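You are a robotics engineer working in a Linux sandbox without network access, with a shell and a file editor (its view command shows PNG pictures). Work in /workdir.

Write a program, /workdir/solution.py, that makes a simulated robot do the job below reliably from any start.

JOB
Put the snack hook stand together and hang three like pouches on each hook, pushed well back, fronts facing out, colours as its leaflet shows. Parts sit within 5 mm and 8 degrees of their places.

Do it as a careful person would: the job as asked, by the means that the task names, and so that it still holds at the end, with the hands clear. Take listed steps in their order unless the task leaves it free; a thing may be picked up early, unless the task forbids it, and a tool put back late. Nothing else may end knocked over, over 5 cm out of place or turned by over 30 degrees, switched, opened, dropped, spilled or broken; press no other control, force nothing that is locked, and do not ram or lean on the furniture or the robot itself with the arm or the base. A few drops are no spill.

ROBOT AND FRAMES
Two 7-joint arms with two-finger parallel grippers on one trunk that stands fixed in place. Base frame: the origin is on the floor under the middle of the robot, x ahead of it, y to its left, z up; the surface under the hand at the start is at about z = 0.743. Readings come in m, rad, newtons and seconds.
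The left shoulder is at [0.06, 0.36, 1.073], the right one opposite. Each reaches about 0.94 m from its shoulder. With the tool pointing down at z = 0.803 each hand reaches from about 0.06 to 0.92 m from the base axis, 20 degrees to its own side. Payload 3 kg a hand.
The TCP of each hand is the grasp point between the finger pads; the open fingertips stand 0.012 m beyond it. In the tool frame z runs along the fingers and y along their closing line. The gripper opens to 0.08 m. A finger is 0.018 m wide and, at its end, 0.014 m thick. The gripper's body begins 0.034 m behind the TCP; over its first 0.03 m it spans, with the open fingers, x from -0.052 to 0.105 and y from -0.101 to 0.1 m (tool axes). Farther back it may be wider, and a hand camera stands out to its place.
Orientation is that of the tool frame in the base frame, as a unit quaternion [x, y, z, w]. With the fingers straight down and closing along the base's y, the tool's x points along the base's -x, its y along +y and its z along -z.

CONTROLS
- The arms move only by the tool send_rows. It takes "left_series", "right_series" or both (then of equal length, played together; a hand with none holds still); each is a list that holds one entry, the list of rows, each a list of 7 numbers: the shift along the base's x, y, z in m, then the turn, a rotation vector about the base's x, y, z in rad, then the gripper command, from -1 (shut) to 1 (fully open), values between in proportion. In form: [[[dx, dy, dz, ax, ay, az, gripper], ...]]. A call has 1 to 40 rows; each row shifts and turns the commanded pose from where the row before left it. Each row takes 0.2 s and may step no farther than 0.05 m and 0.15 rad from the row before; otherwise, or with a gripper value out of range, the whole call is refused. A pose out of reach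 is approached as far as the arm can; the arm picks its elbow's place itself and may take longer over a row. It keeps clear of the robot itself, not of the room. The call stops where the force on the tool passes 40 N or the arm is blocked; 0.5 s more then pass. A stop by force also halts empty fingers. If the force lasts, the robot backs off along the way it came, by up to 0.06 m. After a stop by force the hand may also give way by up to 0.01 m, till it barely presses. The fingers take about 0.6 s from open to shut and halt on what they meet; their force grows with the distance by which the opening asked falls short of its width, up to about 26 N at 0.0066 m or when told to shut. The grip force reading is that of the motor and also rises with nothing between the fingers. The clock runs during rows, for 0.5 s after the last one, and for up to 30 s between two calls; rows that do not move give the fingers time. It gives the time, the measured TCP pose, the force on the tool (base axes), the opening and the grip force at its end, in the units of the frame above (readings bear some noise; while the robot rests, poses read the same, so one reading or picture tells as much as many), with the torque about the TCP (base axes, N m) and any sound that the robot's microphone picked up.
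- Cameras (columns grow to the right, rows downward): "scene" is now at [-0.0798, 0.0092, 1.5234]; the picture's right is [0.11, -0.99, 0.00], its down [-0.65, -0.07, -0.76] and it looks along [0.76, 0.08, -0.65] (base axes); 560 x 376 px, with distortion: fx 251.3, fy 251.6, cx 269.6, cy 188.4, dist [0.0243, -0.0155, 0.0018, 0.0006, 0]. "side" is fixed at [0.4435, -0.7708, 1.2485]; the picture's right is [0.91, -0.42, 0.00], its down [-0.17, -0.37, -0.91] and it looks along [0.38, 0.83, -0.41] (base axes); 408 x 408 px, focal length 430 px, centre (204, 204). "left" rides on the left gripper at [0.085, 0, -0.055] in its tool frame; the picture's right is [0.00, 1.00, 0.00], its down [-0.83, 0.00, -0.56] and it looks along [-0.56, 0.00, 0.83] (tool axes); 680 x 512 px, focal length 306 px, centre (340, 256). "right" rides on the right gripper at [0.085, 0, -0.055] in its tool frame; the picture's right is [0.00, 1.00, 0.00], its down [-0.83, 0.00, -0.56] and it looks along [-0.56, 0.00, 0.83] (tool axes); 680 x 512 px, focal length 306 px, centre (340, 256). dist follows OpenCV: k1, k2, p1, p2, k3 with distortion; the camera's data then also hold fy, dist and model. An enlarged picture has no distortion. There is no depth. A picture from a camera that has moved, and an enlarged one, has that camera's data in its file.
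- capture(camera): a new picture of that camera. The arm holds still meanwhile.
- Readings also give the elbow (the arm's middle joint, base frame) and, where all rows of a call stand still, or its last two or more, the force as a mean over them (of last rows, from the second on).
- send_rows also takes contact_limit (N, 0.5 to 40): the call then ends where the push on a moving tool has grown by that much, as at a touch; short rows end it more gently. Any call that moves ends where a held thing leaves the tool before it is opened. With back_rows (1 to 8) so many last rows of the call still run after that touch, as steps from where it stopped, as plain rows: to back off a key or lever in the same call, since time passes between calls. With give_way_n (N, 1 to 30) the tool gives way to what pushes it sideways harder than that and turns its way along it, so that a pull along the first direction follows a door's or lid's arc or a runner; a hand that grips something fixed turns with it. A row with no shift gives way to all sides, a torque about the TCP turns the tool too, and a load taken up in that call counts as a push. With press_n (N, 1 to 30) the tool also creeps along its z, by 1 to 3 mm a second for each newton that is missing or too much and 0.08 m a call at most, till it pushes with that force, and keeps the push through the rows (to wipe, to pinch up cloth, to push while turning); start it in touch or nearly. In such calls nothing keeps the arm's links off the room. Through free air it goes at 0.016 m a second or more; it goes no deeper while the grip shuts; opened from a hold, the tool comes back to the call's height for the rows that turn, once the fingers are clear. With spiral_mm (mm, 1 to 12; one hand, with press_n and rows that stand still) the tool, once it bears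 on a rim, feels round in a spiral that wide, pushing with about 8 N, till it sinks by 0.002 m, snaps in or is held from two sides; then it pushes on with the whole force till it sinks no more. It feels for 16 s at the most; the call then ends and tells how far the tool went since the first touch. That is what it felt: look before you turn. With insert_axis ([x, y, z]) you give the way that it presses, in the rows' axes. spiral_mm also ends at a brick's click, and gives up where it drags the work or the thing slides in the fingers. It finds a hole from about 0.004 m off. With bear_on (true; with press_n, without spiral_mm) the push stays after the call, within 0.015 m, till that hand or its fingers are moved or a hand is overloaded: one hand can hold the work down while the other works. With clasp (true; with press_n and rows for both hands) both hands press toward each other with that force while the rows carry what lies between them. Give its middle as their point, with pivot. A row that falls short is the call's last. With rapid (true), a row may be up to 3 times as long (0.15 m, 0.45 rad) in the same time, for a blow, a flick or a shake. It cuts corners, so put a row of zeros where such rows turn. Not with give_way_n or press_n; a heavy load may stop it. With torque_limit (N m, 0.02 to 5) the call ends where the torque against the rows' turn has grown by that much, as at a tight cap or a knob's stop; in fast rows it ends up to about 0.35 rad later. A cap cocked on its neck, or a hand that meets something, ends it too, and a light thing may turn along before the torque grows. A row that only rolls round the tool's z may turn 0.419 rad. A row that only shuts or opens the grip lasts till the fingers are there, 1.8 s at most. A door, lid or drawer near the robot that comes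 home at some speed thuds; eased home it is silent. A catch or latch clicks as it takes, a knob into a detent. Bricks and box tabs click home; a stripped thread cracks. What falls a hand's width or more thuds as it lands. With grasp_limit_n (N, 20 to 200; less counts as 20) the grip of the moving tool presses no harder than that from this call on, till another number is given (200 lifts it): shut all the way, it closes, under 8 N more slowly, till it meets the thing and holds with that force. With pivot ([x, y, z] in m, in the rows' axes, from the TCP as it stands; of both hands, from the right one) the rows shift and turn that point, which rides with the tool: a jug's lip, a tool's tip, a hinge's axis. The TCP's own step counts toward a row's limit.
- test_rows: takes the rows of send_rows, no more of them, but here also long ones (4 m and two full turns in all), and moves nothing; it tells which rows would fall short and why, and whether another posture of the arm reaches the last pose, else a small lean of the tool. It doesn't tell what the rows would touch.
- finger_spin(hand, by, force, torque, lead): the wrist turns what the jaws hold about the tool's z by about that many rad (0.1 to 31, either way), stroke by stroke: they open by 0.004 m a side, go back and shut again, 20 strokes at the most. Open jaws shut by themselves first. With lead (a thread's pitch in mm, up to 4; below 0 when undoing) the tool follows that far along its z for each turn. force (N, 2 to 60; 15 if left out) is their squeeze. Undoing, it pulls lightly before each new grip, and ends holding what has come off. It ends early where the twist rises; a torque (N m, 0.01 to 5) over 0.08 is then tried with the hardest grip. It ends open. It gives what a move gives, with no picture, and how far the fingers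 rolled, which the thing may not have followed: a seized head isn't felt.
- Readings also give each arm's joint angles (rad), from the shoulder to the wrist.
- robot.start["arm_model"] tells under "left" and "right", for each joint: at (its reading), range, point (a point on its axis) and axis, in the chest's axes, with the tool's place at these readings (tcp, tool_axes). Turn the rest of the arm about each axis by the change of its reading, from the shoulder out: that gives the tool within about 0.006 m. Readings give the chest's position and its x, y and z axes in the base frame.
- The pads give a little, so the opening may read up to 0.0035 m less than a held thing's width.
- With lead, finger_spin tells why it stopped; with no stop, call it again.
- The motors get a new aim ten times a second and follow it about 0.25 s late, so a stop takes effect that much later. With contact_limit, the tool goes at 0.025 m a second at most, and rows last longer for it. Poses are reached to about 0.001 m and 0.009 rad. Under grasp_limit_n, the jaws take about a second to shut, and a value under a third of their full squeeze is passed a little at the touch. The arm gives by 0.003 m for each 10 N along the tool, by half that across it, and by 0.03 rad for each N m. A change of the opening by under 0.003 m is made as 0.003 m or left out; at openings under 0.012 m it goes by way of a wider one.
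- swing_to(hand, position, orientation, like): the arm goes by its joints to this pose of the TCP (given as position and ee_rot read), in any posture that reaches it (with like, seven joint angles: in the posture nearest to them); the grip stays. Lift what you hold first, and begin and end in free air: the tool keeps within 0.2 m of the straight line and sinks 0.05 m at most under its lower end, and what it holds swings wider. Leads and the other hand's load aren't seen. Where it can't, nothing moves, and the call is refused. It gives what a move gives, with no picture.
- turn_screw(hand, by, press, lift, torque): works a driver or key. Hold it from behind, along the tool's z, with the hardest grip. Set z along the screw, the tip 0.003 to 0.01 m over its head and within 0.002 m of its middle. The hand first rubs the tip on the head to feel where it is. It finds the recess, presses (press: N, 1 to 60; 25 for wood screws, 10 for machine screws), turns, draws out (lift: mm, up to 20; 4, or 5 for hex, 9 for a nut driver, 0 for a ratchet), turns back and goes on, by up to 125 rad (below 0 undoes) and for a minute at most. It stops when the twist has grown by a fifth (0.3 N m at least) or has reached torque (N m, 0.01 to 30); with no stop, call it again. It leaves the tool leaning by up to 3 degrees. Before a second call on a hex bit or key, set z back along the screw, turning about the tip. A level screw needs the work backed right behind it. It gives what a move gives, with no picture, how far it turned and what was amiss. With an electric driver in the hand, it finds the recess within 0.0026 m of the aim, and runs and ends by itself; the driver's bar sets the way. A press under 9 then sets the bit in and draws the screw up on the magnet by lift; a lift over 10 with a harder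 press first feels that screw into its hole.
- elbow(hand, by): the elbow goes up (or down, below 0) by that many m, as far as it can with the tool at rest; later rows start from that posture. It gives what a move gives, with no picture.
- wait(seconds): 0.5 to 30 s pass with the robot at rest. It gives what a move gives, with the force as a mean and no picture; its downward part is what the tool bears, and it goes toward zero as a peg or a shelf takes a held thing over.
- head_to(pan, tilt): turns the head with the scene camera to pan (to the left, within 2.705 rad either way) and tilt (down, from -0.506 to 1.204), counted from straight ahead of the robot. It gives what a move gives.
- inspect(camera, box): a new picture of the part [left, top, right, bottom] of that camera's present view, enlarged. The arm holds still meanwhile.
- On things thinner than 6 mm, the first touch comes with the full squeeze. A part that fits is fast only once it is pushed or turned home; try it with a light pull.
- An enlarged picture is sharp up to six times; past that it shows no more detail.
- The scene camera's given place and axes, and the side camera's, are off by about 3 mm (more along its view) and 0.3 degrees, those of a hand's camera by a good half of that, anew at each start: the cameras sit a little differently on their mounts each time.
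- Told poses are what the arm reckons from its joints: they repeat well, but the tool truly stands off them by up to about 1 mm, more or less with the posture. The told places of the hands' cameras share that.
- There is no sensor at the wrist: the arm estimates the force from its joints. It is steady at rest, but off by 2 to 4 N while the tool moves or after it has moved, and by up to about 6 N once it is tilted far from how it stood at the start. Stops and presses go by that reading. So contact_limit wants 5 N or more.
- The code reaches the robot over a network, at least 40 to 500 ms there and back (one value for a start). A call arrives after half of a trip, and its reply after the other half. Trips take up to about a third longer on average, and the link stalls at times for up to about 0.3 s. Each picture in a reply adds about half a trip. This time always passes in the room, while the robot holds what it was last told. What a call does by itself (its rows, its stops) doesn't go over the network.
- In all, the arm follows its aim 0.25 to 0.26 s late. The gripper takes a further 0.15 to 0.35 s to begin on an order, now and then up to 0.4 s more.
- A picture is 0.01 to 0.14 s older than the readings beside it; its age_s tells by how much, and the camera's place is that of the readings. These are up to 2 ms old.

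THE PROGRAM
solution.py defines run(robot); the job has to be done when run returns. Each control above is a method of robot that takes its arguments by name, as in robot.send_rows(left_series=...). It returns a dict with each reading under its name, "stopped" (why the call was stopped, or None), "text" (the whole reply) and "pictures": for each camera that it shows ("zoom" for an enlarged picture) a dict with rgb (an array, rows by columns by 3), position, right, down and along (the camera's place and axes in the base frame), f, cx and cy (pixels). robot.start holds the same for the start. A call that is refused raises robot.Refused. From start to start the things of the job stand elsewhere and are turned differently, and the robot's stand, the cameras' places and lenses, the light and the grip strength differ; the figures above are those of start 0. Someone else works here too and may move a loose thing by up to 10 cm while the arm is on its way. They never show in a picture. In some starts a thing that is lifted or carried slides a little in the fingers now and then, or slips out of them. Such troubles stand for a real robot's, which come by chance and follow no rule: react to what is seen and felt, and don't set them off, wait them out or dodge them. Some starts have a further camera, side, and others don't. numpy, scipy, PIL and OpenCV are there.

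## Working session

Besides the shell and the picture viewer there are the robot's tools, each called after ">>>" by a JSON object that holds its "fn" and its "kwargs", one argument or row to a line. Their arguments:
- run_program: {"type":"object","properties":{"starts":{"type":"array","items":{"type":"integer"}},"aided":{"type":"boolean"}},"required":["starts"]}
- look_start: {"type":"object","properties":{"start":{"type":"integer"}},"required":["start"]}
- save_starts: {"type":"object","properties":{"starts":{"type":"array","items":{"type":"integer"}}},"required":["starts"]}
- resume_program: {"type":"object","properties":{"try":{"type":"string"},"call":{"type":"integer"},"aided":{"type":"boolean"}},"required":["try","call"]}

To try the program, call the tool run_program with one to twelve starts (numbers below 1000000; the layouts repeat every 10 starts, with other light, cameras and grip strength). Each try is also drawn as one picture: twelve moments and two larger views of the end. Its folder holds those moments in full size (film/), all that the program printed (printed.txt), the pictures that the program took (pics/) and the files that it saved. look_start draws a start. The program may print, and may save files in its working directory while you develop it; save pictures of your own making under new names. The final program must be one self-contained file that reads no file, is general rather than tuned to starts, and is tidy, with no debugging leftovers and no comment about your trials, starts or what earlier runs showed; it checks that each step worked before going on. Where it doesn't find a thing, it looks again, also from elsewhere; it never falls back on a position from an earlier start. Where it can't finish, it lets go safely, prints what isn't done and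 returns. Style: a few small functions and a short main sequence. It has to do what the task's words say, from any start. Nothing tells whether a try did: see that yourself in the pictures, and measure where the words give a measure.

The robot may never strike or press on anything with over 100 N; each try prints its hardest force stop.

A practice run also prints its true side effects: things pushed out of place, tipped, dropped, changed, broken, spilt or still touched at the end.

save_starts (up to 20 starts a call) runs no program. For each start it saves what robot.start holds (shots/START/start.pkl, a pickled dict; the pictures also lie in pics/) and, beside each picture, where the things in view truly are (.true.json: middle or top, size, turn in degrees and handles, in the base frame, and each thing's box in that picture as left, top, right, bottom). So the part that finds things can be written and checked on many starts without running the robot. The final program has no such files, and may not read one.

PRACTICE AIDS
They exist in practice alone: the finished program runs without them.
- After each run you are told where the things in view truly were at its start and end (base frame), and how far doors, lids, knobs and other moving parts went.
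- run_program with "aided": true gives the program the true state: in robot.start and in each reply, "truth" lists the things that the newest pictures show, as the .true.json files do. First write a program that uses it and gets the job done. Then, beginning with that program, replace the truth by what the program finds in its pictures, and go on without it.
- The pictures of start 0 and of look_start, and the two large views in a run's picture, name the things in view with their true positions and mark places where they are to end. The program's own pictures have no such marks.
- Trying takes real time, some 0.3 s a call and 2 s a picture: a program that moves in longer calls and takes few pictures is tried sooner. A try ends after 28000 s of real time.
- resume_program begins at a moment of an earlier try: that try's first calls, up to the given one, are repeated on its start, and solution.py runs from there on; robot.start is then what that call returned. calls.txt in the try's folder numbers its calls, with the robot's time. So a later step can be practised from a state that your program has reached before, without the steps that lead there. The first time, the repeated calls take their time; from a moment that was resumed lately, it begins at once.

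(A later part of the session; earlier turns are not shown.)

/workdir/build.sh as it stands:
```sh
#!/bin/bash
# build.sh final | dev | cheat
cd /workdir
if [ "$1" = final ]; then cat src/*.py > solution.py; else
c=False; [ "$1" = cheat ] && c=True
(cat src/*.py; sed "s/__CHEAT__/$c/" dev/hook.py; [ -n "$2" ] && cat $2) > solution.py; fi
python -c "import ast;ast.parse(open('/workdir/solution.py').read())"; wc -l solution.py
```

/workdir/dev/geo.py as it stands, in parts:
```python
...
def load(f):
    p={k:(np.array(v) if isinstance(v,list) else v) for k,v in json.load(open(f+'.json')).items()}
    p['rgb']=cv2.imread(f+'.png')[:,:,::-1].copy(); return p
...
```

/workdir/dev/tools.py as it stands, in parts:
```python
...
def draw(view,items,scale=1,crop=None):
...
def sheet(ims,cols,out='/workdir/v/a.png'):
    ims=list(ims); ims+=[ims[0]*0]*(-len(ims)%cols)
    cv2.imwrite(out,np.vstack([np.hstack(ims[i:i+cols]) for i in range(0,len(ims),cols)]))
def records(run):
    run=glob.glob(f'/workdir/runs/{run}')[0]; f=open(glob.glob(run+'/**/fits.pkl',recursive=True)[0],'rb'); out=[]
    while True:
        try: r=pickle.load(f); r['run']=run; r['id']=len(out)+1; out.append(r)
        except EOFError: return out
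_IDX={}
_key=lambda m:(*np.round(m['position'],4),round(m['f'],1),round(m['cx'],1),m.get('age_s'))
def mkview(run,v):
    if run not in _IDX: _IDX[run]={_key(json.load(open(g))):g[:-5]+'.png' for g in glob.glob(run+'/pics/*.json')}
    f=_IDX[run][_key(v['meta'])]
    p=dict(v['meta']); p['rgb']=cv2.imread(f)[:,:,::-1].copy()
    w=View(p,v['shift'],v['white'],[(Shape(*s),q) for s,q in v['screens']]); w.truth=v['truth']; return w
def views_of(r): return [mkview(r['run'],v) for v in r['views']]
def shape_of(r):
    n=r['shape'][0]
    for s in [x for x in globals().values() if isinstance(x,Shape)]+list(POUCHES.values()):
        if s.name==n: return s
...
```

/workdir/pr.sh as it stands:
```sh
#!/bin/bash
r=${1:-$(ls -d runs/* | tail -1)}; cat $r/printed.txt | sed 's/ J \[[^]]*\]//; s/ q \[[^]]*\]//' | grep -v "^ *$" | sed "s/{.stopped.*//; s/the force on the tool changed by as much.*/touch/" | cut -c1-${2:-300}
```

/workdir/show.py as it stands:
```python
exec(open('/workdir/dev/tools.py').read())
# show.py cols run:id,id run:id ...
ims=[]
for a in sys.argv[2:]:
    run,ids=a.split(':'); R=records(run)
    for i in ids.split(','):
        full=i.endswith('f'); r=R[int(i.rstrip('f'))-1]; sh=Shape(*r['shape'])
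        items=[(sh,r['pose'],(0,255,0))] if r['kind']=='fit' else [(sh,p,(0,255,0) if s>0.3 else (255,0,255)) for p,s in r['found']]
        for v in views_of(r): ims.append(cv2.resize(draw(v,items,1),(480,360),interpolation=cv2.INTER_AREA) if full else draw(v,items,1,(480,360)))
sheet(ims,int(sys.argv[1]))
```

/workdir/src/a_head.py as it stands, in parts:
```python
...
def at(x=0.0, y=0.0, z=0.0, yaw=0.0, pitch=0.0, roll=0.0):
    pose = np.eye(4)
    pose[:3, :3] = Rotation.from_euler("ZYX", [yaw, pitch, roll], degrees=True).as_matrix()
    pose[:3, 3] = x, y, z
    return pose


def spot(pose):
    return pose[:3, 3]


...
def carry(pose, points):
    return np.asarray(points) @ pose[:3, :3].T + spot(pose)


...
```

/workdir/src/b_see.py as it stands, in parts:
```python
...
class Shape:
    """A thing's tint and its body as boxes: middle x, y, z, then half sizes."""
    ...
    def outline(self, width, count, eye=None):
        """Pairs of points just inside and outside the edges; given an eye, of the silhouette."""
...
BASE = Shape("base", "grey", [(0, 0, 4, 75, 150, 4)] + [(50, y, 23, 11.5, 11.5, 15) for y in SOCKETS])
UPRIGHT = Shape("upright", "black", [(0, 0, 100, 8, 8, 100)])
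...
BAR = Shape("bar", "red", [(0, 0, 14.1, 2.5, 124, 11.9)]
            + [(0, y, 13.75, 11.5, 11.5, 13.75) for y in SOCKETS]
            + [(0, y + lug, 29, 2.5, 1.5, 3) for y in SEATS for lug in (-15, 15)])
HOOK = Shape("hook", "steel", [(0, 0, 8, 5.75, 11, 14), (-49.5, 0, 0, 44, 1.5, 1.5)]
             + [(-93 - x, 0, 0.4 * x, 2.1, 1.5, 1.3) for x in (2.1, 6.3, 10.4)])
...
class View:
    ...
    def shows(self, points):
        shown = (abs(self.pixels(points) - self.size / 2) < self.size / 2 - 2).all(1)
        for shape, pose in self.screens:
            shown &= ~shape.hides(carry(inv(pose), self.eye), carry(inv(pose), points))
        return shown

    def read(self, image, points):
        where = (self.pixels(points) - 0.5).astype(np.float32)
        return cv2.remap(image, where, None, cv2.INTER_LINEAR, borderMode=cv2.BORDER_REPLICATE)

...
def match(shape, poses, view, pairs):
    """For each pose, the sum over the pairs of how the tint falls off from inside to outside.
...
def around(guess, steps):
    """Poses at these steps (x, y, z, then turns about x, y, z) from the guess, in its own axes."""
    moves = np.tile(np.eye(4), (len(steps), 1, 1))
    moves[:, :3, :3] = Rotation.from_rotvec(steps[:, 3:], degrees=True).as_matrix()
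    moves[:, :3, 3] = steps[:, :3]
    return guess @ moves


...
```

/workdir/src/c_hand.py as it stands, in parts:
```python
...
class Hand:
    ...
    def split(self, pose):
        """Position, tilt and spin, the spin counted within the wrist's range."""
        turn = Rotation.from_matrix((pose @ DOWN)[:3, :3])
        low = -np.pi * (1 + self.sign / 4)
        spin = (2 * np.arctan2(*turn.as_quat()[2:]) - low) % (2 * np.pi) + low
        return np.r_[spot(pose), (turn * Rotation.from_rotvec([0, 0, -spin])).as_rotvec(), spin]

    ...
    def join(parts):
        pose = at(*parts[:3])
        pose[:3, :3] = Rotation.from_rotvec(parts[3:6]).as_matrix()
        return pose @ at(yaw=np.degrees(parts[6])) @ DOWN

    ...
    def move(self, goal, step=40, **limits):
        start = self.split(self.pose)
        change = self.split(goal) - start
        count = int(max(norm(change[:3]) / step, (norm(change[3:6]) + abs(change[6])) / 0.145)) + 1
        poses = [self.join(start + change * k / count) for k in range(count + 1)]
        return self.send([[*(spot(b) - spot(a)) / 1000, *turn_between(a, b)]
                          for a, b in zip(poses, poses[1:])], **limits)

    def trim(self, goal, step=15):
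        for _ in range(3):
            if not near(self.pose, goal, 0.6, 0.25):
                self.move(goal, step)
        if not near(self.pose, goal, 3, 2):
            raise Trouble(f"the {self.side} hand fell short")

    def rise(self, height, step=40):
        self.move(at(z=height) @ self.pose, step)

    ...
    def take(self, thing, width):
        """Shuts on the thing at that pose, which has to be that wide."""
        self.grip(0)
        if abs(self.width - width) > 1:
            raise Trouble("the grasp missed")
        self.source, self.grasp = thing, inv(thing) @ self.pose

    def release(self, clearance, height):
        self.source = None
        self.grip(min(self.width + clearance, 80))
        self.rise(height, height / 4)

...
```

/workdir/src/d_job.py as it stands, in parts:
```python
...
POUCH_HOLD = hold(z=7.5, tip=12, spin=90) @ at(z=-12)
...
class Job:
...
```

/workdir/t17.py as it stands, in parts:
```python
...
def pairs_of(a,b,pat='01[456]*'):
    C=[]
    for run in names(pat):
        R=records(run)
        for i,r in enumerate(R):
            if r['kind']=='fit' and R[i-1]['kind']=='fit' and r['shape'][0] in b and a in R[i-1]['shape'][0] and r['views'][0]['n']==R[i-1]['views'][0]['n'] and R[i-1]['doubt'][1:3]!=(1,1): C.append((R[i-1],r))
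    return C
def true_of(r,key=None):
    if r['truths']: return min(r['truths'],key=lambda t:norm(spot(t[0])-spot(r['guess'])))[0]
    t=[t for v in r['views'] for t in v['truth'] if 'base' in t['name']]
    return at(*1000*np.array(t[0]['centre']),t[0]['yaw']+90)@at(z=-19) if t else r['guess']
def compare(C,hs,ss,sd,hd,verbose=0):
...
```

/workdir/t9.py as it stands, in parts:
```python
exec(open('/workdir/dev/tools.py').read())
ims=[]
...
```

```bash
cd /workdir && cat > t18.py <<'E'
exec(open('t17.py').read().rsplit("if __name__=='__main__':",1)[0])
P=dict(seed=0,stages=3,its=4,n=600,prior=0.004,grow=4,pts=700,infl=1.5,el=40,ex=0.8)
def fit(shape, guess, views, doubt):
    rng = np.random.default_rng(P['seed'])
    doubt = np.array(doubt, float)
    grain = min(norm(view.eye - spot(guess)) / view.focal for view in views)
    best, scatter = np.zeros(6), np.eye(6)
    for width in np.geomspace(max(1.5 * doubt[:3].max(), 3 * grain), max(0.8, 2 * grain), P['stages']):
        pose, sights = around(guess, best[None] * doubt)[0], []
        for view in views:
            pairs = shape.outline(width, P['pts'], carry(inv(pose), view.eye))
            pairs = pairs[:, view.shows(carry(pose, pairs[0])) & view.shows(carry(pose, pairs[1]))]
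            sights += [(view, pairs)] * (pairs.size > 0)
        count = sum(pairs.shape[1] for _, pairs in sights)
        if count < 20:
            return guess, 0.0
        for _ in range(P['its']):
            tries = rng.multivariate_normal(best, scatter, P['n'])
            poses = around(guess, tries * doubt)
            scores = sum(match(shape, poses, *sight) for sight in sights) / count
            elite = np.argsort(P['prior'] * (tries ** 2).sum(1) - scores)[:P['el']]
            if P.get('cma'):
                d=tries[elite]-best; best,scatter=tries[elite[:15]].mean(0), P['infl']*d.T@d/len(d)+1e-4*np.eye(6)
            else: best, scatter = tries[elite[:15]].mean(0), P['infl'] * np.cov(tries[elite].T) + 1e-4 * np.eye(6)
        scatter = P['grow'] * scatter+P.get('add',0)*np.eye(6)
    P['count']=count
    return around(guess, best[None] * doubt)[0], float(scores[elite[0]])
if __name__=='__main__':
  C=[(h,views_of(h)) for h,s in pairs_of('hook',('bar',))][::2]
  P0=dict(P)
  for kw in ({},dict(cma=1),dict(cma=1,its=7),dict(cma=1,its=7,add=.05),dict(cma=1,its=8,n=300,add=.05,pts=1500),dict(cma=1,its=8,n=300,add=.05,pts=1500,stages=4)):
    P.clear();P.update(P0);P.update(kw); S=[];K=[];t0=time.time()
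    for h,v in C:
        o=[]
        for P['seed'] in range(3):
            p,k=fit(HOOK,h['guess'],v,(2,3,3,2,1.5,0)); o.append(spot(inv(h['guess'])@p)); K.append(k)
        S.append(np.ptp(o,axis=0))
    print(kw,'spread mean',np.mean(S,0),'max',np.max(S,0),'score %.3f'%np.mean(K),P['count'],'%.2fs'%((time.time()-t0)/len(K)),flush=True)
E
time python t18.py
```

```text
{} spread mean [0.08 0.08 0.13] max [0.26 0.31 0.63] score 0.780 513 0.38s
{'cma': 1} spread mean [0.03 0.05 0.06] max [0.09 0.11 0.17] score 0.786 509 0.38s
{'cma': 1, 'its': 7} spread mean [0.08 0.03 0.07] max [0.37 0.1  0.31] score 0.780 513 0.63s
{'cma': 1, 'its': 7, 'add': 0.05} spread mean [0.05 0.03 0.03] max [0.34 0.07 0.08] score 0.784 510 0.70s
{'cma': 1, 'its': 8, 'n': 300, 'add': 0.05, 'pts': 1500} spread mean [0.01 0.02 0.02] max [0.03 0.03 0.05] score 0.779 1077 0.83s
{'cma': 1, 'its': 8, 'n': 300, 'add': 0.05, 'pts': 1500, 'stages': 4} spread mean [0.02 0.02 0.02] max [0.09 0.03 0.03] score 0.780 1084 1.13s
real	2m2.413s
user	2m1.390s
sys	0m4.370s
```

```bash
cd /workdir && cat > t19.py <<'E'
exec(open('t18.py').read().rsplit("if __name__=='__main__':",1)[0])
P.update(cma=1,its=6,n=300,add=.03,pts=1200)
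ims=[]
for run,i,hs,ss,hd in (('016_start24',27,UPRIGHT,BASE,(3,2,3,.5,1.5,0)),('014_start8',18,UPRIGHT,BASE,(3,2,3,.5,1.5,0)),('015_start22',45,HOOK,BAR,(2,3,3,2,1.5,0)),('016_start26',66,HOOK,BAR,(2,3,3,2,1.5,0)),('014_start0',24,HOOK,BAR,(2,3,3,2,1.5,0)),('015_start22',43,HOOK,BAR,(2,3,3,2,1.5,0))):
    R=records(run); h,s=R[i-1],R[i]; V=views_of(s)
    for v in V:
        v.screens[-1]=(v.screens[-1][0],h['guess'])
        p,k=fit(ss,s['guess'],[v],(2,2,2,0,0,.4)); v.screens.pop(); d=spot(h['guess'])-spot(p@inv(s['guess'])@h['guess'])
        print(run,i,'shift in cam',d@v.axes,'yaw %.2f'%six(inv(s['guess'])@p)[3],round(k,2)); v.eye=v.eye+d
    p,k=fit(hs,h['guess'],V,hd); print('    d',six(inv(h['guess'])@p),k,'true d',six(inv(inv(s['guess'])@h['guess'])@inv(true_of(s))@true_of(h)),min(h['truths'],key=lambda t:norm(spot(t[0])-spot(h['guess'])))[1])
    ims+=[cv2.resize(draw(v,[(hs,p,(0,255,0)),(ss,s['guess'],(0,255,255))],1),(400,300),interpolation=cv2.INTER_AREA) for v in V]
sheet(ims,4)
E
time python t19.py
```

```text
016_start24 27 shift in cam [0.46 1.11 1.98] yaw -0.13 0.98
016_start24 27 shift in cam [ 0.09  0.48 -3.56] yaw -0.13 0.81
    d [ 6.36  0.48  0.93 -0.    0.45 -0.18] 0.7473363876342773 true d [-0.92  2.76 -0.2   0.43 -0.13  0.16] 0
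014_start8 18 shift in cam [1.89 1.06 0.41] yaw -0.16 0.97
014_start8 18 shift in cam [-1.44 -0.57 -1.7 ] yaw -0.39 0.78
    d [ 2.05  0.65 -1.17  0.   -0.3  -0.24] 0.8518733978271484 true d [-1.61 -0.59  0.   -0.01  0.11 -0.13] 0
015_start22 45 shift in cam [-1.    0.03 -1.96] yaw 0.18 0.84
015_start22 45 shift in cam [-0.04  0.43  0.23] yaw 0.17 0.75
    d [-0.7   0.37  0.74 -0.   -0.46  0.43] 0.759036660194397 true d [-0.13 -0.55  0.24 -0.35 -0.87 -0.22] 1
016_start26 66 shift in cam [-0.01 -1.65 -1.73] yaw -0.03 0.86
016_start26 66 shift in cam [-0.33  2.43 -1.48] yaw -0.16 0.8
    d [ 0.18  2.24 -1.31 -0.01 -1.14  0.87] 0.7477856874465942 true d [-0.09 -1.23 -0.42 -0.08 -0.89  0.08] 1
014_start0 24 shift in cam [-1.15  0.26  2.65] yaw 0.22 0.85
014_start0 24 shift in cam [ 0.97  0.19 -1.36] yaw 0.32 0.87
    d [ 0.27 -0.87  0.82  0.    0.18  1.04] 0.7882351875305176 true d [-0.44 -1.36  1.29  0.39  0.06  0.28] 0
015_start22 43 shift in cam [-0.97  0.17 -1.53] yaw 0.15 0.81
015_start22 43 shift in cam [-0.09  0.51 -0.17] yaw 0.24 0.75
    d [-0.84  0.08  0.39 -0.   -0.58  0.6 ] 0.7771546244621277 true d [-0.95 -0.45 -0.4  -0.22 -0.23  0.29] 0
real	0m5.195s
user	0m4.801s
sys	0m0.519s
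```

View /workdir/v/a.png

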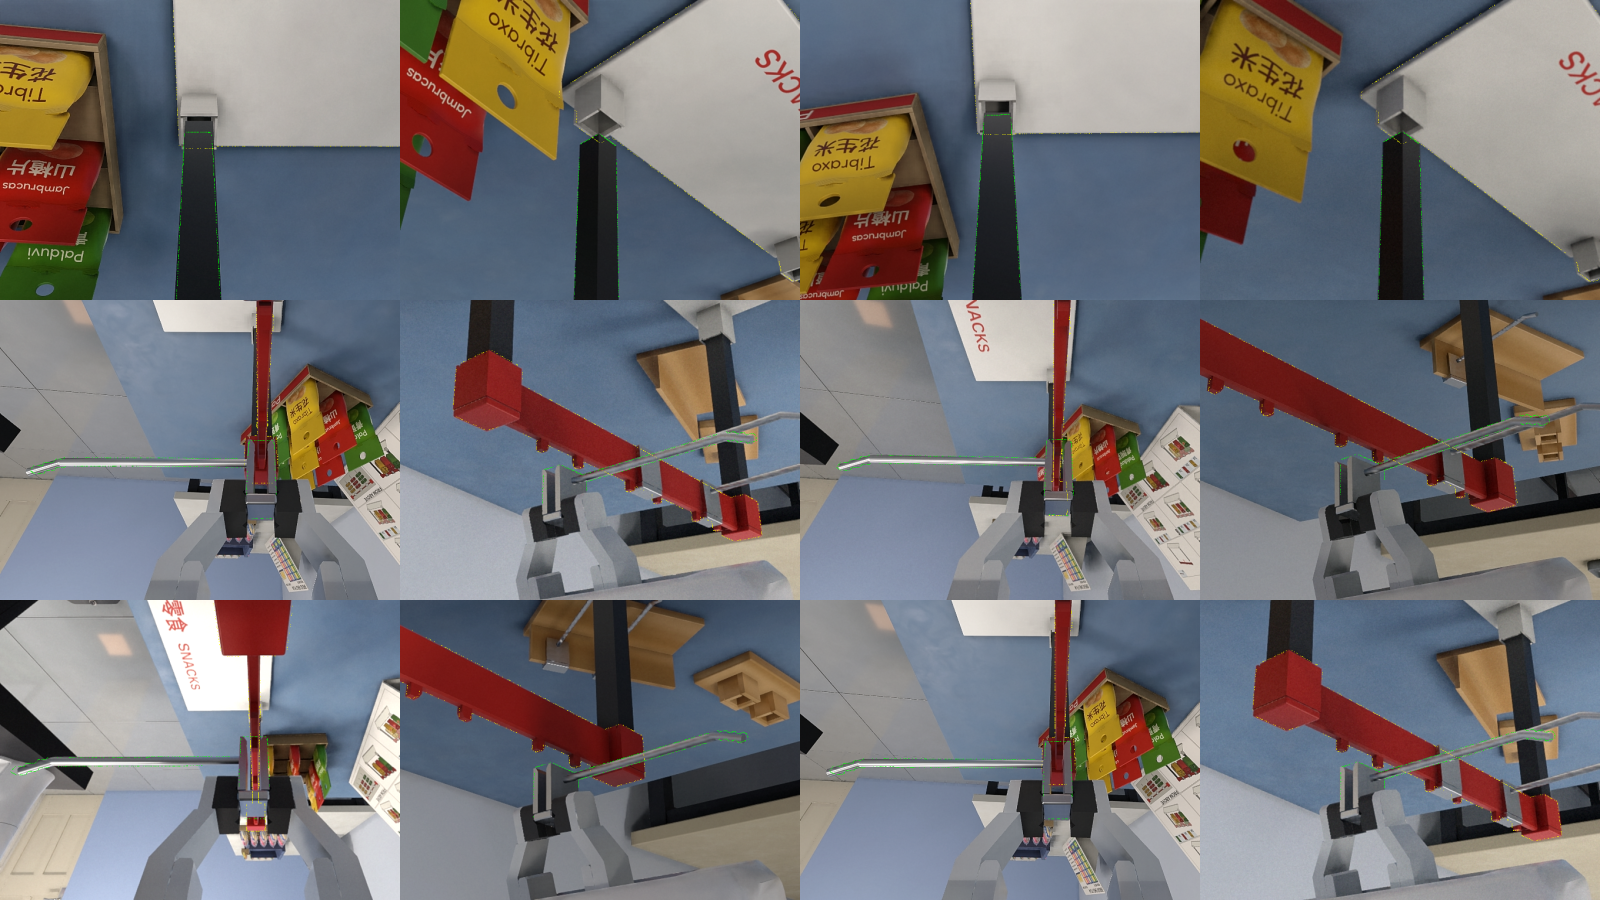

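```bash
cd /workdir && cat > t19.py <<'E'
exec(open('t18.py').read().rsplit("if __name__=='__main__':",1)[0])
P.update(cma=1,its=6,n=300,add=.03,pts=1200)
FOOT=Shape('upright','black',[(0,0,25,8,8,25)])
CLIP=Shape('hook','steel',[HOOK.boxes[0],(-20,0,0,15,1.5,1.5)])
compare(pairs_of('upright',('base',)),FOOT,BASE,(2,2,1,0,0,.3),(3,2,2,.3,1,0),1)
compare(pairs_of('hook',('bar',)),HOOK,BAR,(2,2,1,0,0,.3),(1.5,3,3,2,1,0),0)
compare(pairs_of('hook',('bar',)),CLIP,BAR,(2,2,1,0,0,.3),(1.5,3,3,2,0,0),0)
compare(pairs_of('hook',('bar',)),Shape('hook','steel',[HOOK.boxes[0]]),BAR,(2,2,1,0,0,.3),(1.5,3,3,2,0,0),0)
compare(pairs_of('hook',('bar',)),Shape('hook','grey',CLIP.boxes),BAR,(2,2,1,0,0,.3),(1.5,3,3,2,0,0),0)
E
time python t19.py
```

```text
   /014_start0 12 [ 1.69 -0.16 -0.78  1.55  0.04 -0.71  0.86  0.51]
   /014_start0 18 [-0.26 -0.41  2.38 -0.5  -0.17  1.83  0.82  0.53]
   /014_start8 18 [ 3.26  0.66 -0.7   3.58  1.3  -1.29  0.79  0.59]
   /014_start8 20 [ 1.62  0.38 -0.15  2.    1.   -0.57  0.83  0.55]
   /014_start8 26 [-0.89  0.95  1.45 -0.77  0.99  1.02  0.8   0.59]
   015_start21 17 [ 0.3  -2.07  0.23  2.01 -0.32 -1.94  0.86  0.61]
   015_start21 26 [ 1.01 -0.99  0.67  1.6  -0.92  1.54  0.82  0.48]
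   015_start22 12 [ 0.93 -0.34  0.73  2.56 -0.09 -0.37  0.86  0.56]
   015_start22 21 [ 0.87 -0.13  3.23  0.85 -0.09  2.98  0.82  0.62]
   016_start24 23 [ 2.17 -1.6  -1.76  0.72 -1.72 -0.19  0.81  0.64]
   016_start24 25 [ 3.08 -0.68 -1.61  1.12 -1.01 -0.18  0.84  0.65]
   016_start24 27 [ 3.63 -1.35 -1.58  7.32 -2.33  0.83  0.81  0.53]
   016_start24 37 [ 4.78 -1.46 -2.6   2.23 -1.41 -0.43  0.77  0.66]
   016_start26 28 [-1.01 -1.24  0.75  0.71 -0.7  -0.77  0.85  0.66]
   016_start26 37 [-0.48 -1.12  2.38 -0.47 -0.81  2.31  0.83  0.66]
n15 old mean   1.4  -0.6   0.2 sd   1.7   0.8   1.7 | new mean   1.6  -0.4   0.3 sd   1.9   1.0   1.4 max   7.3   2.3   3.0 | sc 0.77 0.48
n20 old mean  -0.5  -1.4  -0.1 sd   0.7   0.8   0.8 | new mean  -0.1   0.3  -0.7 sd   0.5   1.1   1.2 max   1.3   3.5   4.2 | sc 0.71 0.70
n20 old mean  -0.5  -1.4  -0.1 sd   0.7   0.8   0.8 | new mean  -0.5   0.3  -0.7 sd   1.2   1.4   1.1 max   4.4   3.4   4.1 | sc 0.71 0.63
n20 old mean  -0.5  -1.4  -0.1 sd   0.7   0.8   0.8 | new mean  -0.3   1.7  -0.2 sd   0.5   1.3   1.6 max   1.4   3.0   3.8 | sc 0.71 0.67
n20 old mean  -0.5  -1.4  -0.1 sd   0.7   0.8   0.8 | new mean  -0.3   0.5  -0.3 sd   0.6   1.1   1.1 max   1.7   4.0   3.7 | sc 0.71 0.35
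real	1m1.853s
user	1m1.489s
sys	0m4.335s
```

```bash
cd /workdir && python - <<'E'
s=open('dev/tools.py').read()
a=s.index("def mkview"); b=s.index("    p=dict(v['meta'])")
s=s[:a]+'''def mkview(run,v):
    if run not in _IDX:
        _IDX[run]={}; _NS[run]={}
        for g in sorted(glob.glob(run+'/pics/*.json'),key=lambda g:int(g.split('/')[-1].split('_')[0])):
            if 'true' not in g: _IDX[run].setdefault(_key(json.load(open(g))),[]).append(g[:-5]+'.png')
        for r in records(run.split('/')[-1]):
            for w in r['views']: _NS[run].setdefault(_key(w['meta']),set()).add(w['n'])
    k=_key(v['meta']); f=_IDX[run][k][sorted(_NS[run][k]).index(v['n'])]
'''+s[b:]
s=s.replace("_IDX={}","_IDX={};_NS={}")
open('dev/tools.py','w').write(s)
E
sed -i "s/^compare(pairs_of('upright',('base',)),FOOT.*/compare(pairs_of('upright',('base',)),UPRIGHT,BASE,(2,2,1,0,0,.3),(3,2,2,.3,1,0),0)\n&/" t19.py; time python t19.py
```

```text
n15 old mean   1.4  -0.6   0.2 sd   1.7   0.8   1.7 | new mean   1.2  -0.4   0.2 sd   1.1   0.9   1.2 max   3.6   1.9   2.8 | sc 0.77 0.73
   /014_start0 12 [ 1.69 -0.16 -0.78  1.55  0.04 -0.71  0.86  0.51]
   /014_start0 18 [-0.26 -0.41  2.38 -0.5  -0.17  1.83  0.82  0.53]
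   /014_start8 18 [ 3.26  0.66 -0.7   3.58  1.3  -1.29  0.79  0.59]
   /014_start8 20 [ 1.62  0.38 -0.15  2.    1.   -0.57  0.83  0.55]
   /014_start8 26 [-0.89  0.95  1.45 -0.77  0.99  1.02  0.8   0.59]
   015_start21 17 [ 0.3  -2.07  0.23  2.01 -0.32 -1.94  0.86  0.61]
   015_start21 26 [ 1.01 -0.99  0.67  1.6  -0.92  1.54  0.82  0.48]
   015_start22 12 [ 0.93 -0.34  0.73  2.56 -0.09 -0.37  0.86  0.56]
   015_start22 21 [ 0.87 -0.13  3.23  0.85 -0.09  2.98  0.82  0.62]
   016_start24 23 [ 2.17 -1.6  -1.76  0.72 -1.72 -0.19  0.81  0.64]
   016_start24 25 [ 3.08 -0.68 -1.61  1.12 -1.01 -0.18  0.84  0.65]
   016_start24 27 [ 3.63 -1.35 -1.58  1.16 -1.8  -0.06  0.84  0.65]
   016_start24 37 [ 4.78 -1.46 -2.6   2.23 -1.41 -0.43  0.77  0.66]
   016_start26 28 [-1.01 -1.24  0.75  0.71 -0.7  -0.77  0.85  0.66]
   016_start26 37 [-0.48 -1.12  2.38 -0.47 -0.81  2.31  0.83  0.66]
n15 old mean   1.4  -0.6   0.2 sd   1.7   0.8   1.7 | new mean   1.2  -0.4   0.2 sd   1.2   0.9   1.4 max   3.6   1.8   3.0 | sc 0.77 0.48
n20 old mean  -0.5  -1.4  -0.1 sd   0.7   0.8   0.8 | new mean  -0.1   0.3  -0.7 sd   0.5   1.1   1.2 max   1.3   3.5   4.2 | sc 0.71 0.70
n20 old mean  -0.5  -1.4  -0.1 sd   0.7   0.8   0.8 | new mean  -0.5   0.3  -0.7 sd   1.2   1.4   1.1 max   4.4   3.4   4.1 | sc 0.71 0.63
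n20 old mean  -0.5  -1.4  -0.1 sd   0.7   0.8   0.8 | new mean  -0.3   1.7  -0.2 sd   0.5   1.3   1.6 max   1.4   3.0   3.8 | sc 0.71 0.67
n20 old mean  -0.5  -1.4  -0.1 sd   0.7   0.8   0.8 | new mean  -0.3   0.5  -0.3 sd   0.6   1.1   1.1 max   1.7   4.0   3.7 | sc 0.71 0.35
real	1m8.875s
user	1m8.144s
sys	0m4.981s
```

```bash
cd /workdir && cat > t20.py <<'E'
exec(open('/workdir/dev/tools.py').read())
run=sys.argv[1]; last=None
for r in records(run):
    for v in r['views'][:1]:
        if v['n']==last: continue
        last=v['n']; T=v['truth']; bar=[t for t in T if 'cross' in t['name']]
        if not bar or 'hang_pouch' not in r['who'] or 'pick_pouch' in r['who']: continue
        B=at(*1000*np.array(bar[0]['centre']),bar[0]['yaw']+90); o=[]
        for t in T:
            if 'pouch' in t['name'] and t['centre'][2]>bar[0]['centre'][2]-0.09:
                p=carry(inv(B),1000*np.array(t['centre'])); o.append((-round(p[1]/80),-p[0],'%3.0f/%+d/%d'%(-p[0],t['yaw']-bar[0]['yaw'],t['tilt'])))
        print('%3d'%r['id'],'bar x %d'%B[0,3],' | '.join(' '.join(s for k,_,s in sorted(o) if k==j) for j in (-1,0,1)))
E
python t20.py 016_start26; grep -E "^FIT.*tip" runs/016_start26/printed.txt | sed 's/ at \[[^]]*\]//; s/  */ /g' | cut -c1-120; grep -E "^FIT 9[0-2] " -A7 runs/016_start26/printed.txt | grep '#' | cut -c1-120 | head -14
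```

```text
 77 bar x 719 153/+0/1 |  | 
 79 bar x 719  74/+0/1 |  | 
 80 bar x 719  28/-1/2 |  | 
 83 bar x 719  25/-1/2 | 152/+1/0 | 
 85 bar x 719  25/-1/2 |  75/+0/1 | 
 86 bar x 718  25/-1/1 |  26/-2/1 | 
 89 bar x 718  24/-1/2 |  24/-2/2 | 151/+0/0
 91 bar x 718  24/-1/2 |  24/-2/2 |  73/+0/3
 92 bar x 717  25/-1/1 |  26/-3/1 |  26/-4/4
 95 bar x 717  24/-1/2 152/+0/0 |  25/-2/2 |  23/-4/2
 97 bar x 717  24/-1/2  77/+0/1 |  25/-2/2 |  23/-4/2
 98 bar x 717  24/-1/2  49/+1/2 |  25/-2/2 |  24/-4/2
101 bar x 717  24/-1/2  49/+1/2 |  25/-2/2 151/+0/0 |  24/-4/2
103 bar x 717  24/-1/2  49/+1/2 |  25/-2/2  75/+0/1 |  24/-4/2
104 bar x 716  24/-1/2  48/+1/2 |  24/-2/2  46/+1/2 |  23/-4/2
107 bar x 716  24/-1/2  48/+1/2 |  24/-2/2  46/+1/2 |  23/-4/2 149/+1/0
109 bar x 716  24/-1/2  48/+1/2 |  24/-2/2  46/+1/2 |  23/-4/2  73/+0/1
110 bar x 715  24/-1/2  48/+1/2 |  24/-2/2  46/+1/2 |  23/+5/2  44/+0/2
113 bar x 715  24/-1/2  48/+1/2 149/+0/0 |  24/-2/2  46/+1/2 |  23/+5/2  44/+0/2
115 bar x 715  24/-1/2  48/+1/2  76/+0/1 |  24/-2/2  46/+1/2 |  23/+5/2  44/+0/2
116 bar x 713  24/-1/2  48/+1/2  71/+0/2 |  24/-2/2  46/+1/2 |  24/+5/2  44/+0/2
119 bar x 713  24/-1/2  48/+1/2  71/+0/2 |  24/-2/2  46/+1/2 148/+0/0 |  24/+5/2  44/+0/2
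121 bar x 713  24/-1/2  48/+1/2  71/+0/2 |  24/-2/2  46/+1/2  74/+0/1 |  24/+5/2  44/+0/2
122 bar x 713  24/-1/2  48/+1/2  70/+0/2 |  24/-2/2  46/+1/2  69/+0/2 |  24/+5/2  44/+0/2
125 bar x 713  24/-1/2  48/+1/2  70/+0/2 |  24/-2/2  46/+1/2  69/+0/2 |  24/+5/2  44/+0/2 146/+0/0
127 bar x 713  24/-1/2  48/+1/2  70/+0/2 |  24/-2/2  46/+1/2  69/+0/2 |  24/+5/2  44/+0/2  72/+0/1
128 bar x 713  24/-1/2  48/+1/2  71/+0/2 |  25/-2/2  46/+1/2  70/+0/2 |  24/+5/2  44/+0/2  69/+0/2
FIT 78 hook's tip 0.66 d [5.2 0. 0. 0.6 2.3 0. ] err[ 2.3 -1.9 -0.5 1. -0.7 -0. ] tilt 2
FIT 79 hook's tip 0.84 d [-1.1 -0. 0. -0. 0.3 -0. ] err[ 1.2 -1.8 -0.1 1. -0.4 -0. ] tilt 2
FIT 84 hook's tip 0.84 d [2.9 0. 0. 0.1 1.6 0. ] err[ 0.8 -0.7 0.8 0.6 0.6 0. ] tilt 4
FIT 85 hook's tip 0.83 d [ 0.5 -0. 0. 0.3 -0.1 -0. ] err[ 1.3 -1.2 0.6 0.8 0.5 0. ] tilt 4
FIT 90 hook's tip 0.88 d [3.7 0. 0. 0.6 1.2 0. ] err[ 1.5 -2.1 0.1 1.1 0.2 0. ] tilt 4
FIT 91 hook's tip 0.78 d [-0.4 0. 0. 0. 0.2 0. ] err[ 1.1 -2.2 0.5 1.1 0.4 0. ] tilt 4
FIT 96 hook's tip 0.78 d [1.3 0. 0. 0.3 0.1 0. ] err[ 0.1 -1.6 0. 0.7 0.1 0. ] tilt 5
FIT 97 hook's tip 0.68 d [0.9 0. 0. 0.2 0.1 0. ] err[ 1. -2. 0.1 1. 0.2 0. ] tilt 5
FIT 102 hook's tip 0.94 d [1.1 0. 0. 0.4 0.2 0. ] err[ 0.9 -1.4 -0. 0.8 0.2 0. ] tilt 5
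FIT 103 hook's tip 0.74 d [ 0.8 0. -0. 0. -0.1 -0. ] err[ 1.7 -1.5 -0.2 0.8 0.1 0. ] tilt 5
FIT 108 hook's tip 0.93 d [ 2.1 0. 0. 0.4 -0.2 -0. ] err[ 2.7 -2.1 -0.7 0.9 -0.2 0. ] tilt 5
FIT 109 hook's tip 0.72 d [-0.8 0. 0. -0. 0.2 -0. ] err[ 1.9 -2.1 -0.4 0.8 -0. 0. ] tilt 5
FIT 114 hook's tip 0.78 d [-0.8 0. 0. 0.5 -0.1 -0. ] err[-0.1 -2.2 1.3 0.9 0.9 0.1] tilt 6
FIT 115 hook's tip 0.78 d [ 1.4 0. -0. 0. -0.3 -0. ] err[ 1.3 -2.2 0.7 0.9 0.6 0.1] tilt 6
FIT 120 hook's tip 0.92 d [-2. 0. 0. 0.2 -1.1 -0. ] err[ 0.7 -1.4 1.3 0.6 0.9 0.1] tilt 7
FIT 121 hook's tip 0.81 d [-0.1 0. 0. 0. 0. 0. ] err[ 0.6 -1.5 1.3 0.7 0.9 0.1] tilt 7
FIT 126 hook's tip 0.89 d [-1.4 0. 0. 0.5 -1. -0. ] err[ 2.3 -1.6 1.2 1. 1. 0.1] tilt 7
FIT 127 hook's tip 0.81 d [-0.5 -0. 0. -0.1 -0.1 0. ] err[ 1.8 -1.4 1. 0.8 0.8 0.1] tilt 7
  #412 579s R hang_pouch/trim/move n3 p[611.4 -71.8 953. ] F[ 0.1 -0.5 -0.5] w1.7    
  #413 581s R _run_code/hang_pouch/move n4 p[625.7 -69.8 951.6] F[ 0.4  0.2 -2.1] w1.7    
  #414 582s R _run_code/hang_pouch/move n5 p[639.  -68.8 947.6] F[ 0.1 -0.4 -0.9] w1.7    
  #415 584s R _run_code/hang_pouch/move n4 p[655.8 -66.4 947.6] F[-1.  -0.2 -0.3] w1.7    
  #418 587s R _run_code/hang_pouch/move n11 p[705.1 -59.3 951.1] F[-0.3  0.6 -0.1] w1.7    
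  #419 588s R hang_pouch/trim/move n1 p[706.  -60.4 950. ] F[-0.2  0.7  0.3] w1.7    
  #420 589s R hang_pouch/trim/move n1 p[706.2 -59.5 949.9] F[-0.4 -0.1  2.2] w1.7    
  #421 590s R hang_pouch/trim/move n1 p[705.1 -60.4 949.7] F[-0.7  1.   2.9] w1.7    
  #422 592s R hang_pouch/release/grip n3 p[705.  -60.4 949.8] F[-0.4  0.9  0. ] w7.2    
  #423 593s R release/rise/move n5 p[705.2 -60.  973.4] F[ 0.6  0.4 -0.3] w7.2    
  #425 595s L travel/travel/move n4 p[ 412.1  178.5 1046.8] F[-0.2 -2.5 -0.3] w25.2    
  #426 597s R hang_pouch/pick_pouch/grip n3 p[705.1 -60.5 973.4] F[ 0.4  0.3 -1.4] w20.3    
  #427 598s R travel/travel/move n2 p[ 705.1  -60.7 1028.4] F[ 0.7  0.9 -1.5] w20.3    
  #428 602s R travel/travel/move n11 p[ 649.4 -302.4 1103.2] F[-0.7  1.  -0.2] w20.3    
```

```bash
cd /workdir && python show.py 4 016_start26:78,79,108,109,126,127 && python -c "
import cv2; a=cv2.imread('v/a.png'); cv2.imwrite('v/a.png',cv2.resize(a,None,fx=.75,fy=.75,interpolation=cv2.INTER_AREA))"
```

```text
(no output)
```

View /workdir/v/a.png

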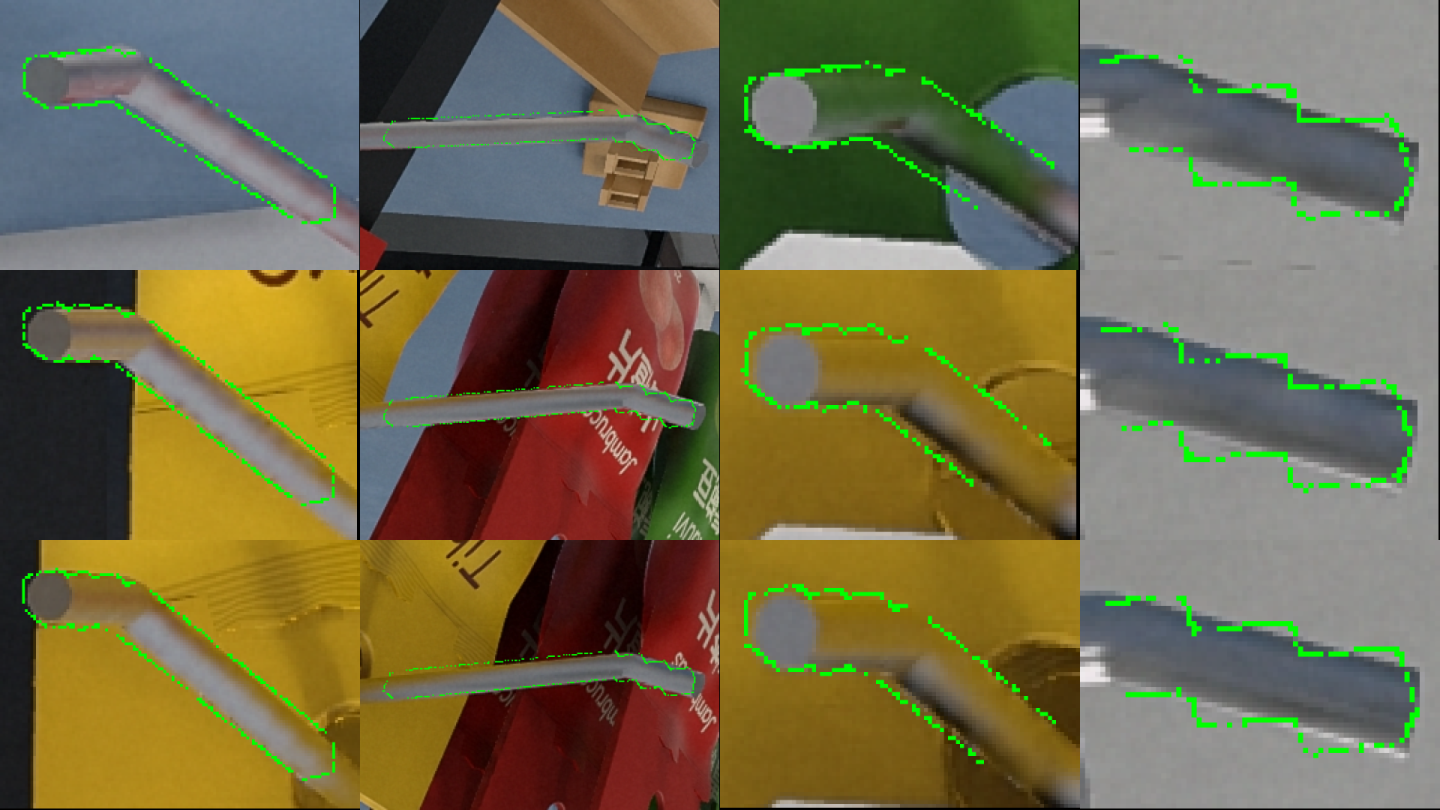

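```bash
cd /workdir && cat > dev/x1.py <<'E'
def show(r, key):
    for t in r.get('truth', []):
        if key in t['name']: print('TRUE', t['name'], t['centre'], t['yaw'], t['tilt'])
def _run(robot):
    job = Job(robot); h = job.right; h.opening = 20
    h.trim(at(z=-4.5) @ h.pose); p0 = h.pose.copy()
    h.take(h.pose @ inv(POUCH_HOLD), 1.8)
    try:
        h.rise(40, 10); h.rise(95); h.move(at(-29, 7, 5) @ h.pose)
        h.move(at(-130, 0, 140) @ p0)
        h.move(at(-130, 0, 15) @ p0, 20)
        print(h.move(at(-130, 0, -8) @ p0, 2, contact_limit=5))
        h.release(12, 30)
    except Trouble as e: print('Trouble', e)
    robot.wait(seconds=1)
    show(robot.capture(camera='right'), 'peanut')
E
./build.sh dev dev/x1.py
```

```text
796 solution.py
```

>>> {"fn": "resume_program", "kwargs": {
  "try": "015_start21",
  "call": 345,
  "aided": true
}}

```text
start 21: the program ran to its end; ended at 466 s after 7 calls; force stops 0; side effects: none; picture: runs/017_start21/film.png
truly, at the start (base frame, m): hook stand base middle [0.783, 0.034, 0.762], turned -93.0 degrees; square upright middle [0.74, 0.528, 0.855], turned -64.0 degrees; square upright middle [0.767, 0.474, 0.855], turned -64.0 degrees; cross bar middle [0.923, 0.383, 0.759], turned -68.0 degrees; display hook middle [0.765, 0.353, 0.777], turned -121.0 degrees; pea snack pouch middle [0.745, -0.285, 0.804], turned -101.0 degrees; pea snack pouch middle [0.785, -0.368, 0.804], turned -101.0 degrees; pea snack pouch middle [0.868, -0.236, 0.804], turned -101.0 degrees; display hook middle [0.739, 0.31, 0.777], turned -121.0 degrees; haw sweet pouch middle [0.731, -0.357, 0.804], turned -101.0 degrees; haw sweet pouch middle [0.814, -0.225, 0.804], turned -101.0 degrees;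 haw sweet pouch middle [0.853, -0.307, 0.804], turned -101.0 degrees; display hook middle [0.713, 0.267, 0.777], turned -121.0 degrees; peanut snack pouch middle [0.76, -0.214, 0.804], turned -101.0 degrees; peanut snack pouch middle [0.799, -0.296, 0.804], turned -101.0 degrees; peanut snack pouch middle [0.839, -0.379, 0.804], turned -101.0 degrees
truly, at the end (base frame, m): hook stand base middle [0.677, 0.031, 0.762], turned -84.0 degrees; square upright middle [0.711, 0.171, 0.851], turned -84.0 degrees; square upright middle [0.742, -0.097, 0.851], turned -84.0 degrees; cross bar middle [0.727, 0.037, 0.943], turned -84.0 degrees; display hook middle [0.668, 0.111, 0.941], turned -84.0 degrees; pea snack pouch middle [0.693, 0.112, 0.887], turned -82.0 degrees; pea snack pouch middle [0.785, -0.368, 0.804], turned -101.0 degrees; pea snack pouch middle [0.868, -0.236, 0.804], turned -101.0 degrees; display hook middle [0.677, 0.032, 0.941], turned -84.0 degrees; haw sweet pouch middle [0.702, 0.034, 0.887], turned -85.0 degrees; haw sweet pouch middle [0.814, -0.225, 0.804], turned -101.0 degrees; haw sweet pouch middle [0.853, -0.307, 0.804], turned -101.0 degrees; display hook middle [0.686, -0.048, 0.941], turned -84.0 degrees; peanut snack pouch middle [0.625, -0.344, 0.751], turned -19.0 degrees; peanut snack pouch middle [0.799, -0.296, 0.804], turned -101.0 degrees; peanut snack pouch middle [0.839, -0.379, 0.804], turned -101.0 degrees
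```

```bash
cd /workdir; ./pr.sh "" 600
```

```text
  #1 458s R _run_code/trim/move n1 p[ 758.8 -220.4  863.6] F[-0.8  0.5  0.3] w19.5    
  #2 460s R _run_code/take/grip n3 p[ 758.9 -220.4  863.8] F[-0.6  0.4  0.1] w1.8    
  #3 462s R _run_code/rise/move n5 p[ 759.1 -220.2  904.4] F[ 0.8  1.3 -1.3] w1.8    
  #4 463s R _run_code/rise/move n3 p[ 758.7 -220.6  998.6] F[ 0.   0.2 -0.8] w1.8    
  #5 464s R _run_module_as_main/_run_code/move n1 p[ 729.5 -214.  1004.6] F[ 1.8  0.3 -0.6] w0.0 STOP !!stopped in row 1 (right hand): the held thing left the tool; the commanded pose is now the measured one !!TEXT t: 463.9 left_position: [0.4799, 0.0911, 1.0492] left_ee_rot: [0.356, 0.882, -0.118, 0.285] left_force: [0.9, 2.7, 0.5] left_wrist_torque: [-0.25, -0.25, -0.16] left_grip_width: 0.0253 left_grip_force: 0.0 left_joint angles: [0.543, -0.281, 0.096, 2.66, 0.656, 0.171, -0.738] left_elbow: [0.0491, 0.358, 1.399] right_position: [0.7295, -0.214, 1.0046] right_ee_rot: [-0.628, 0.771, 0.0
Trouble it slipped out of the fingers
TRUE peanut snack pouch [0.625, -0.344, 0.751] -19.0 95
TRUE peanut snack pouch [0.799, -0.296, 0.804] -101.0 0
TRUE peanut snack pouch [0.839, -0.379, 0.804] -101.0 0
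```

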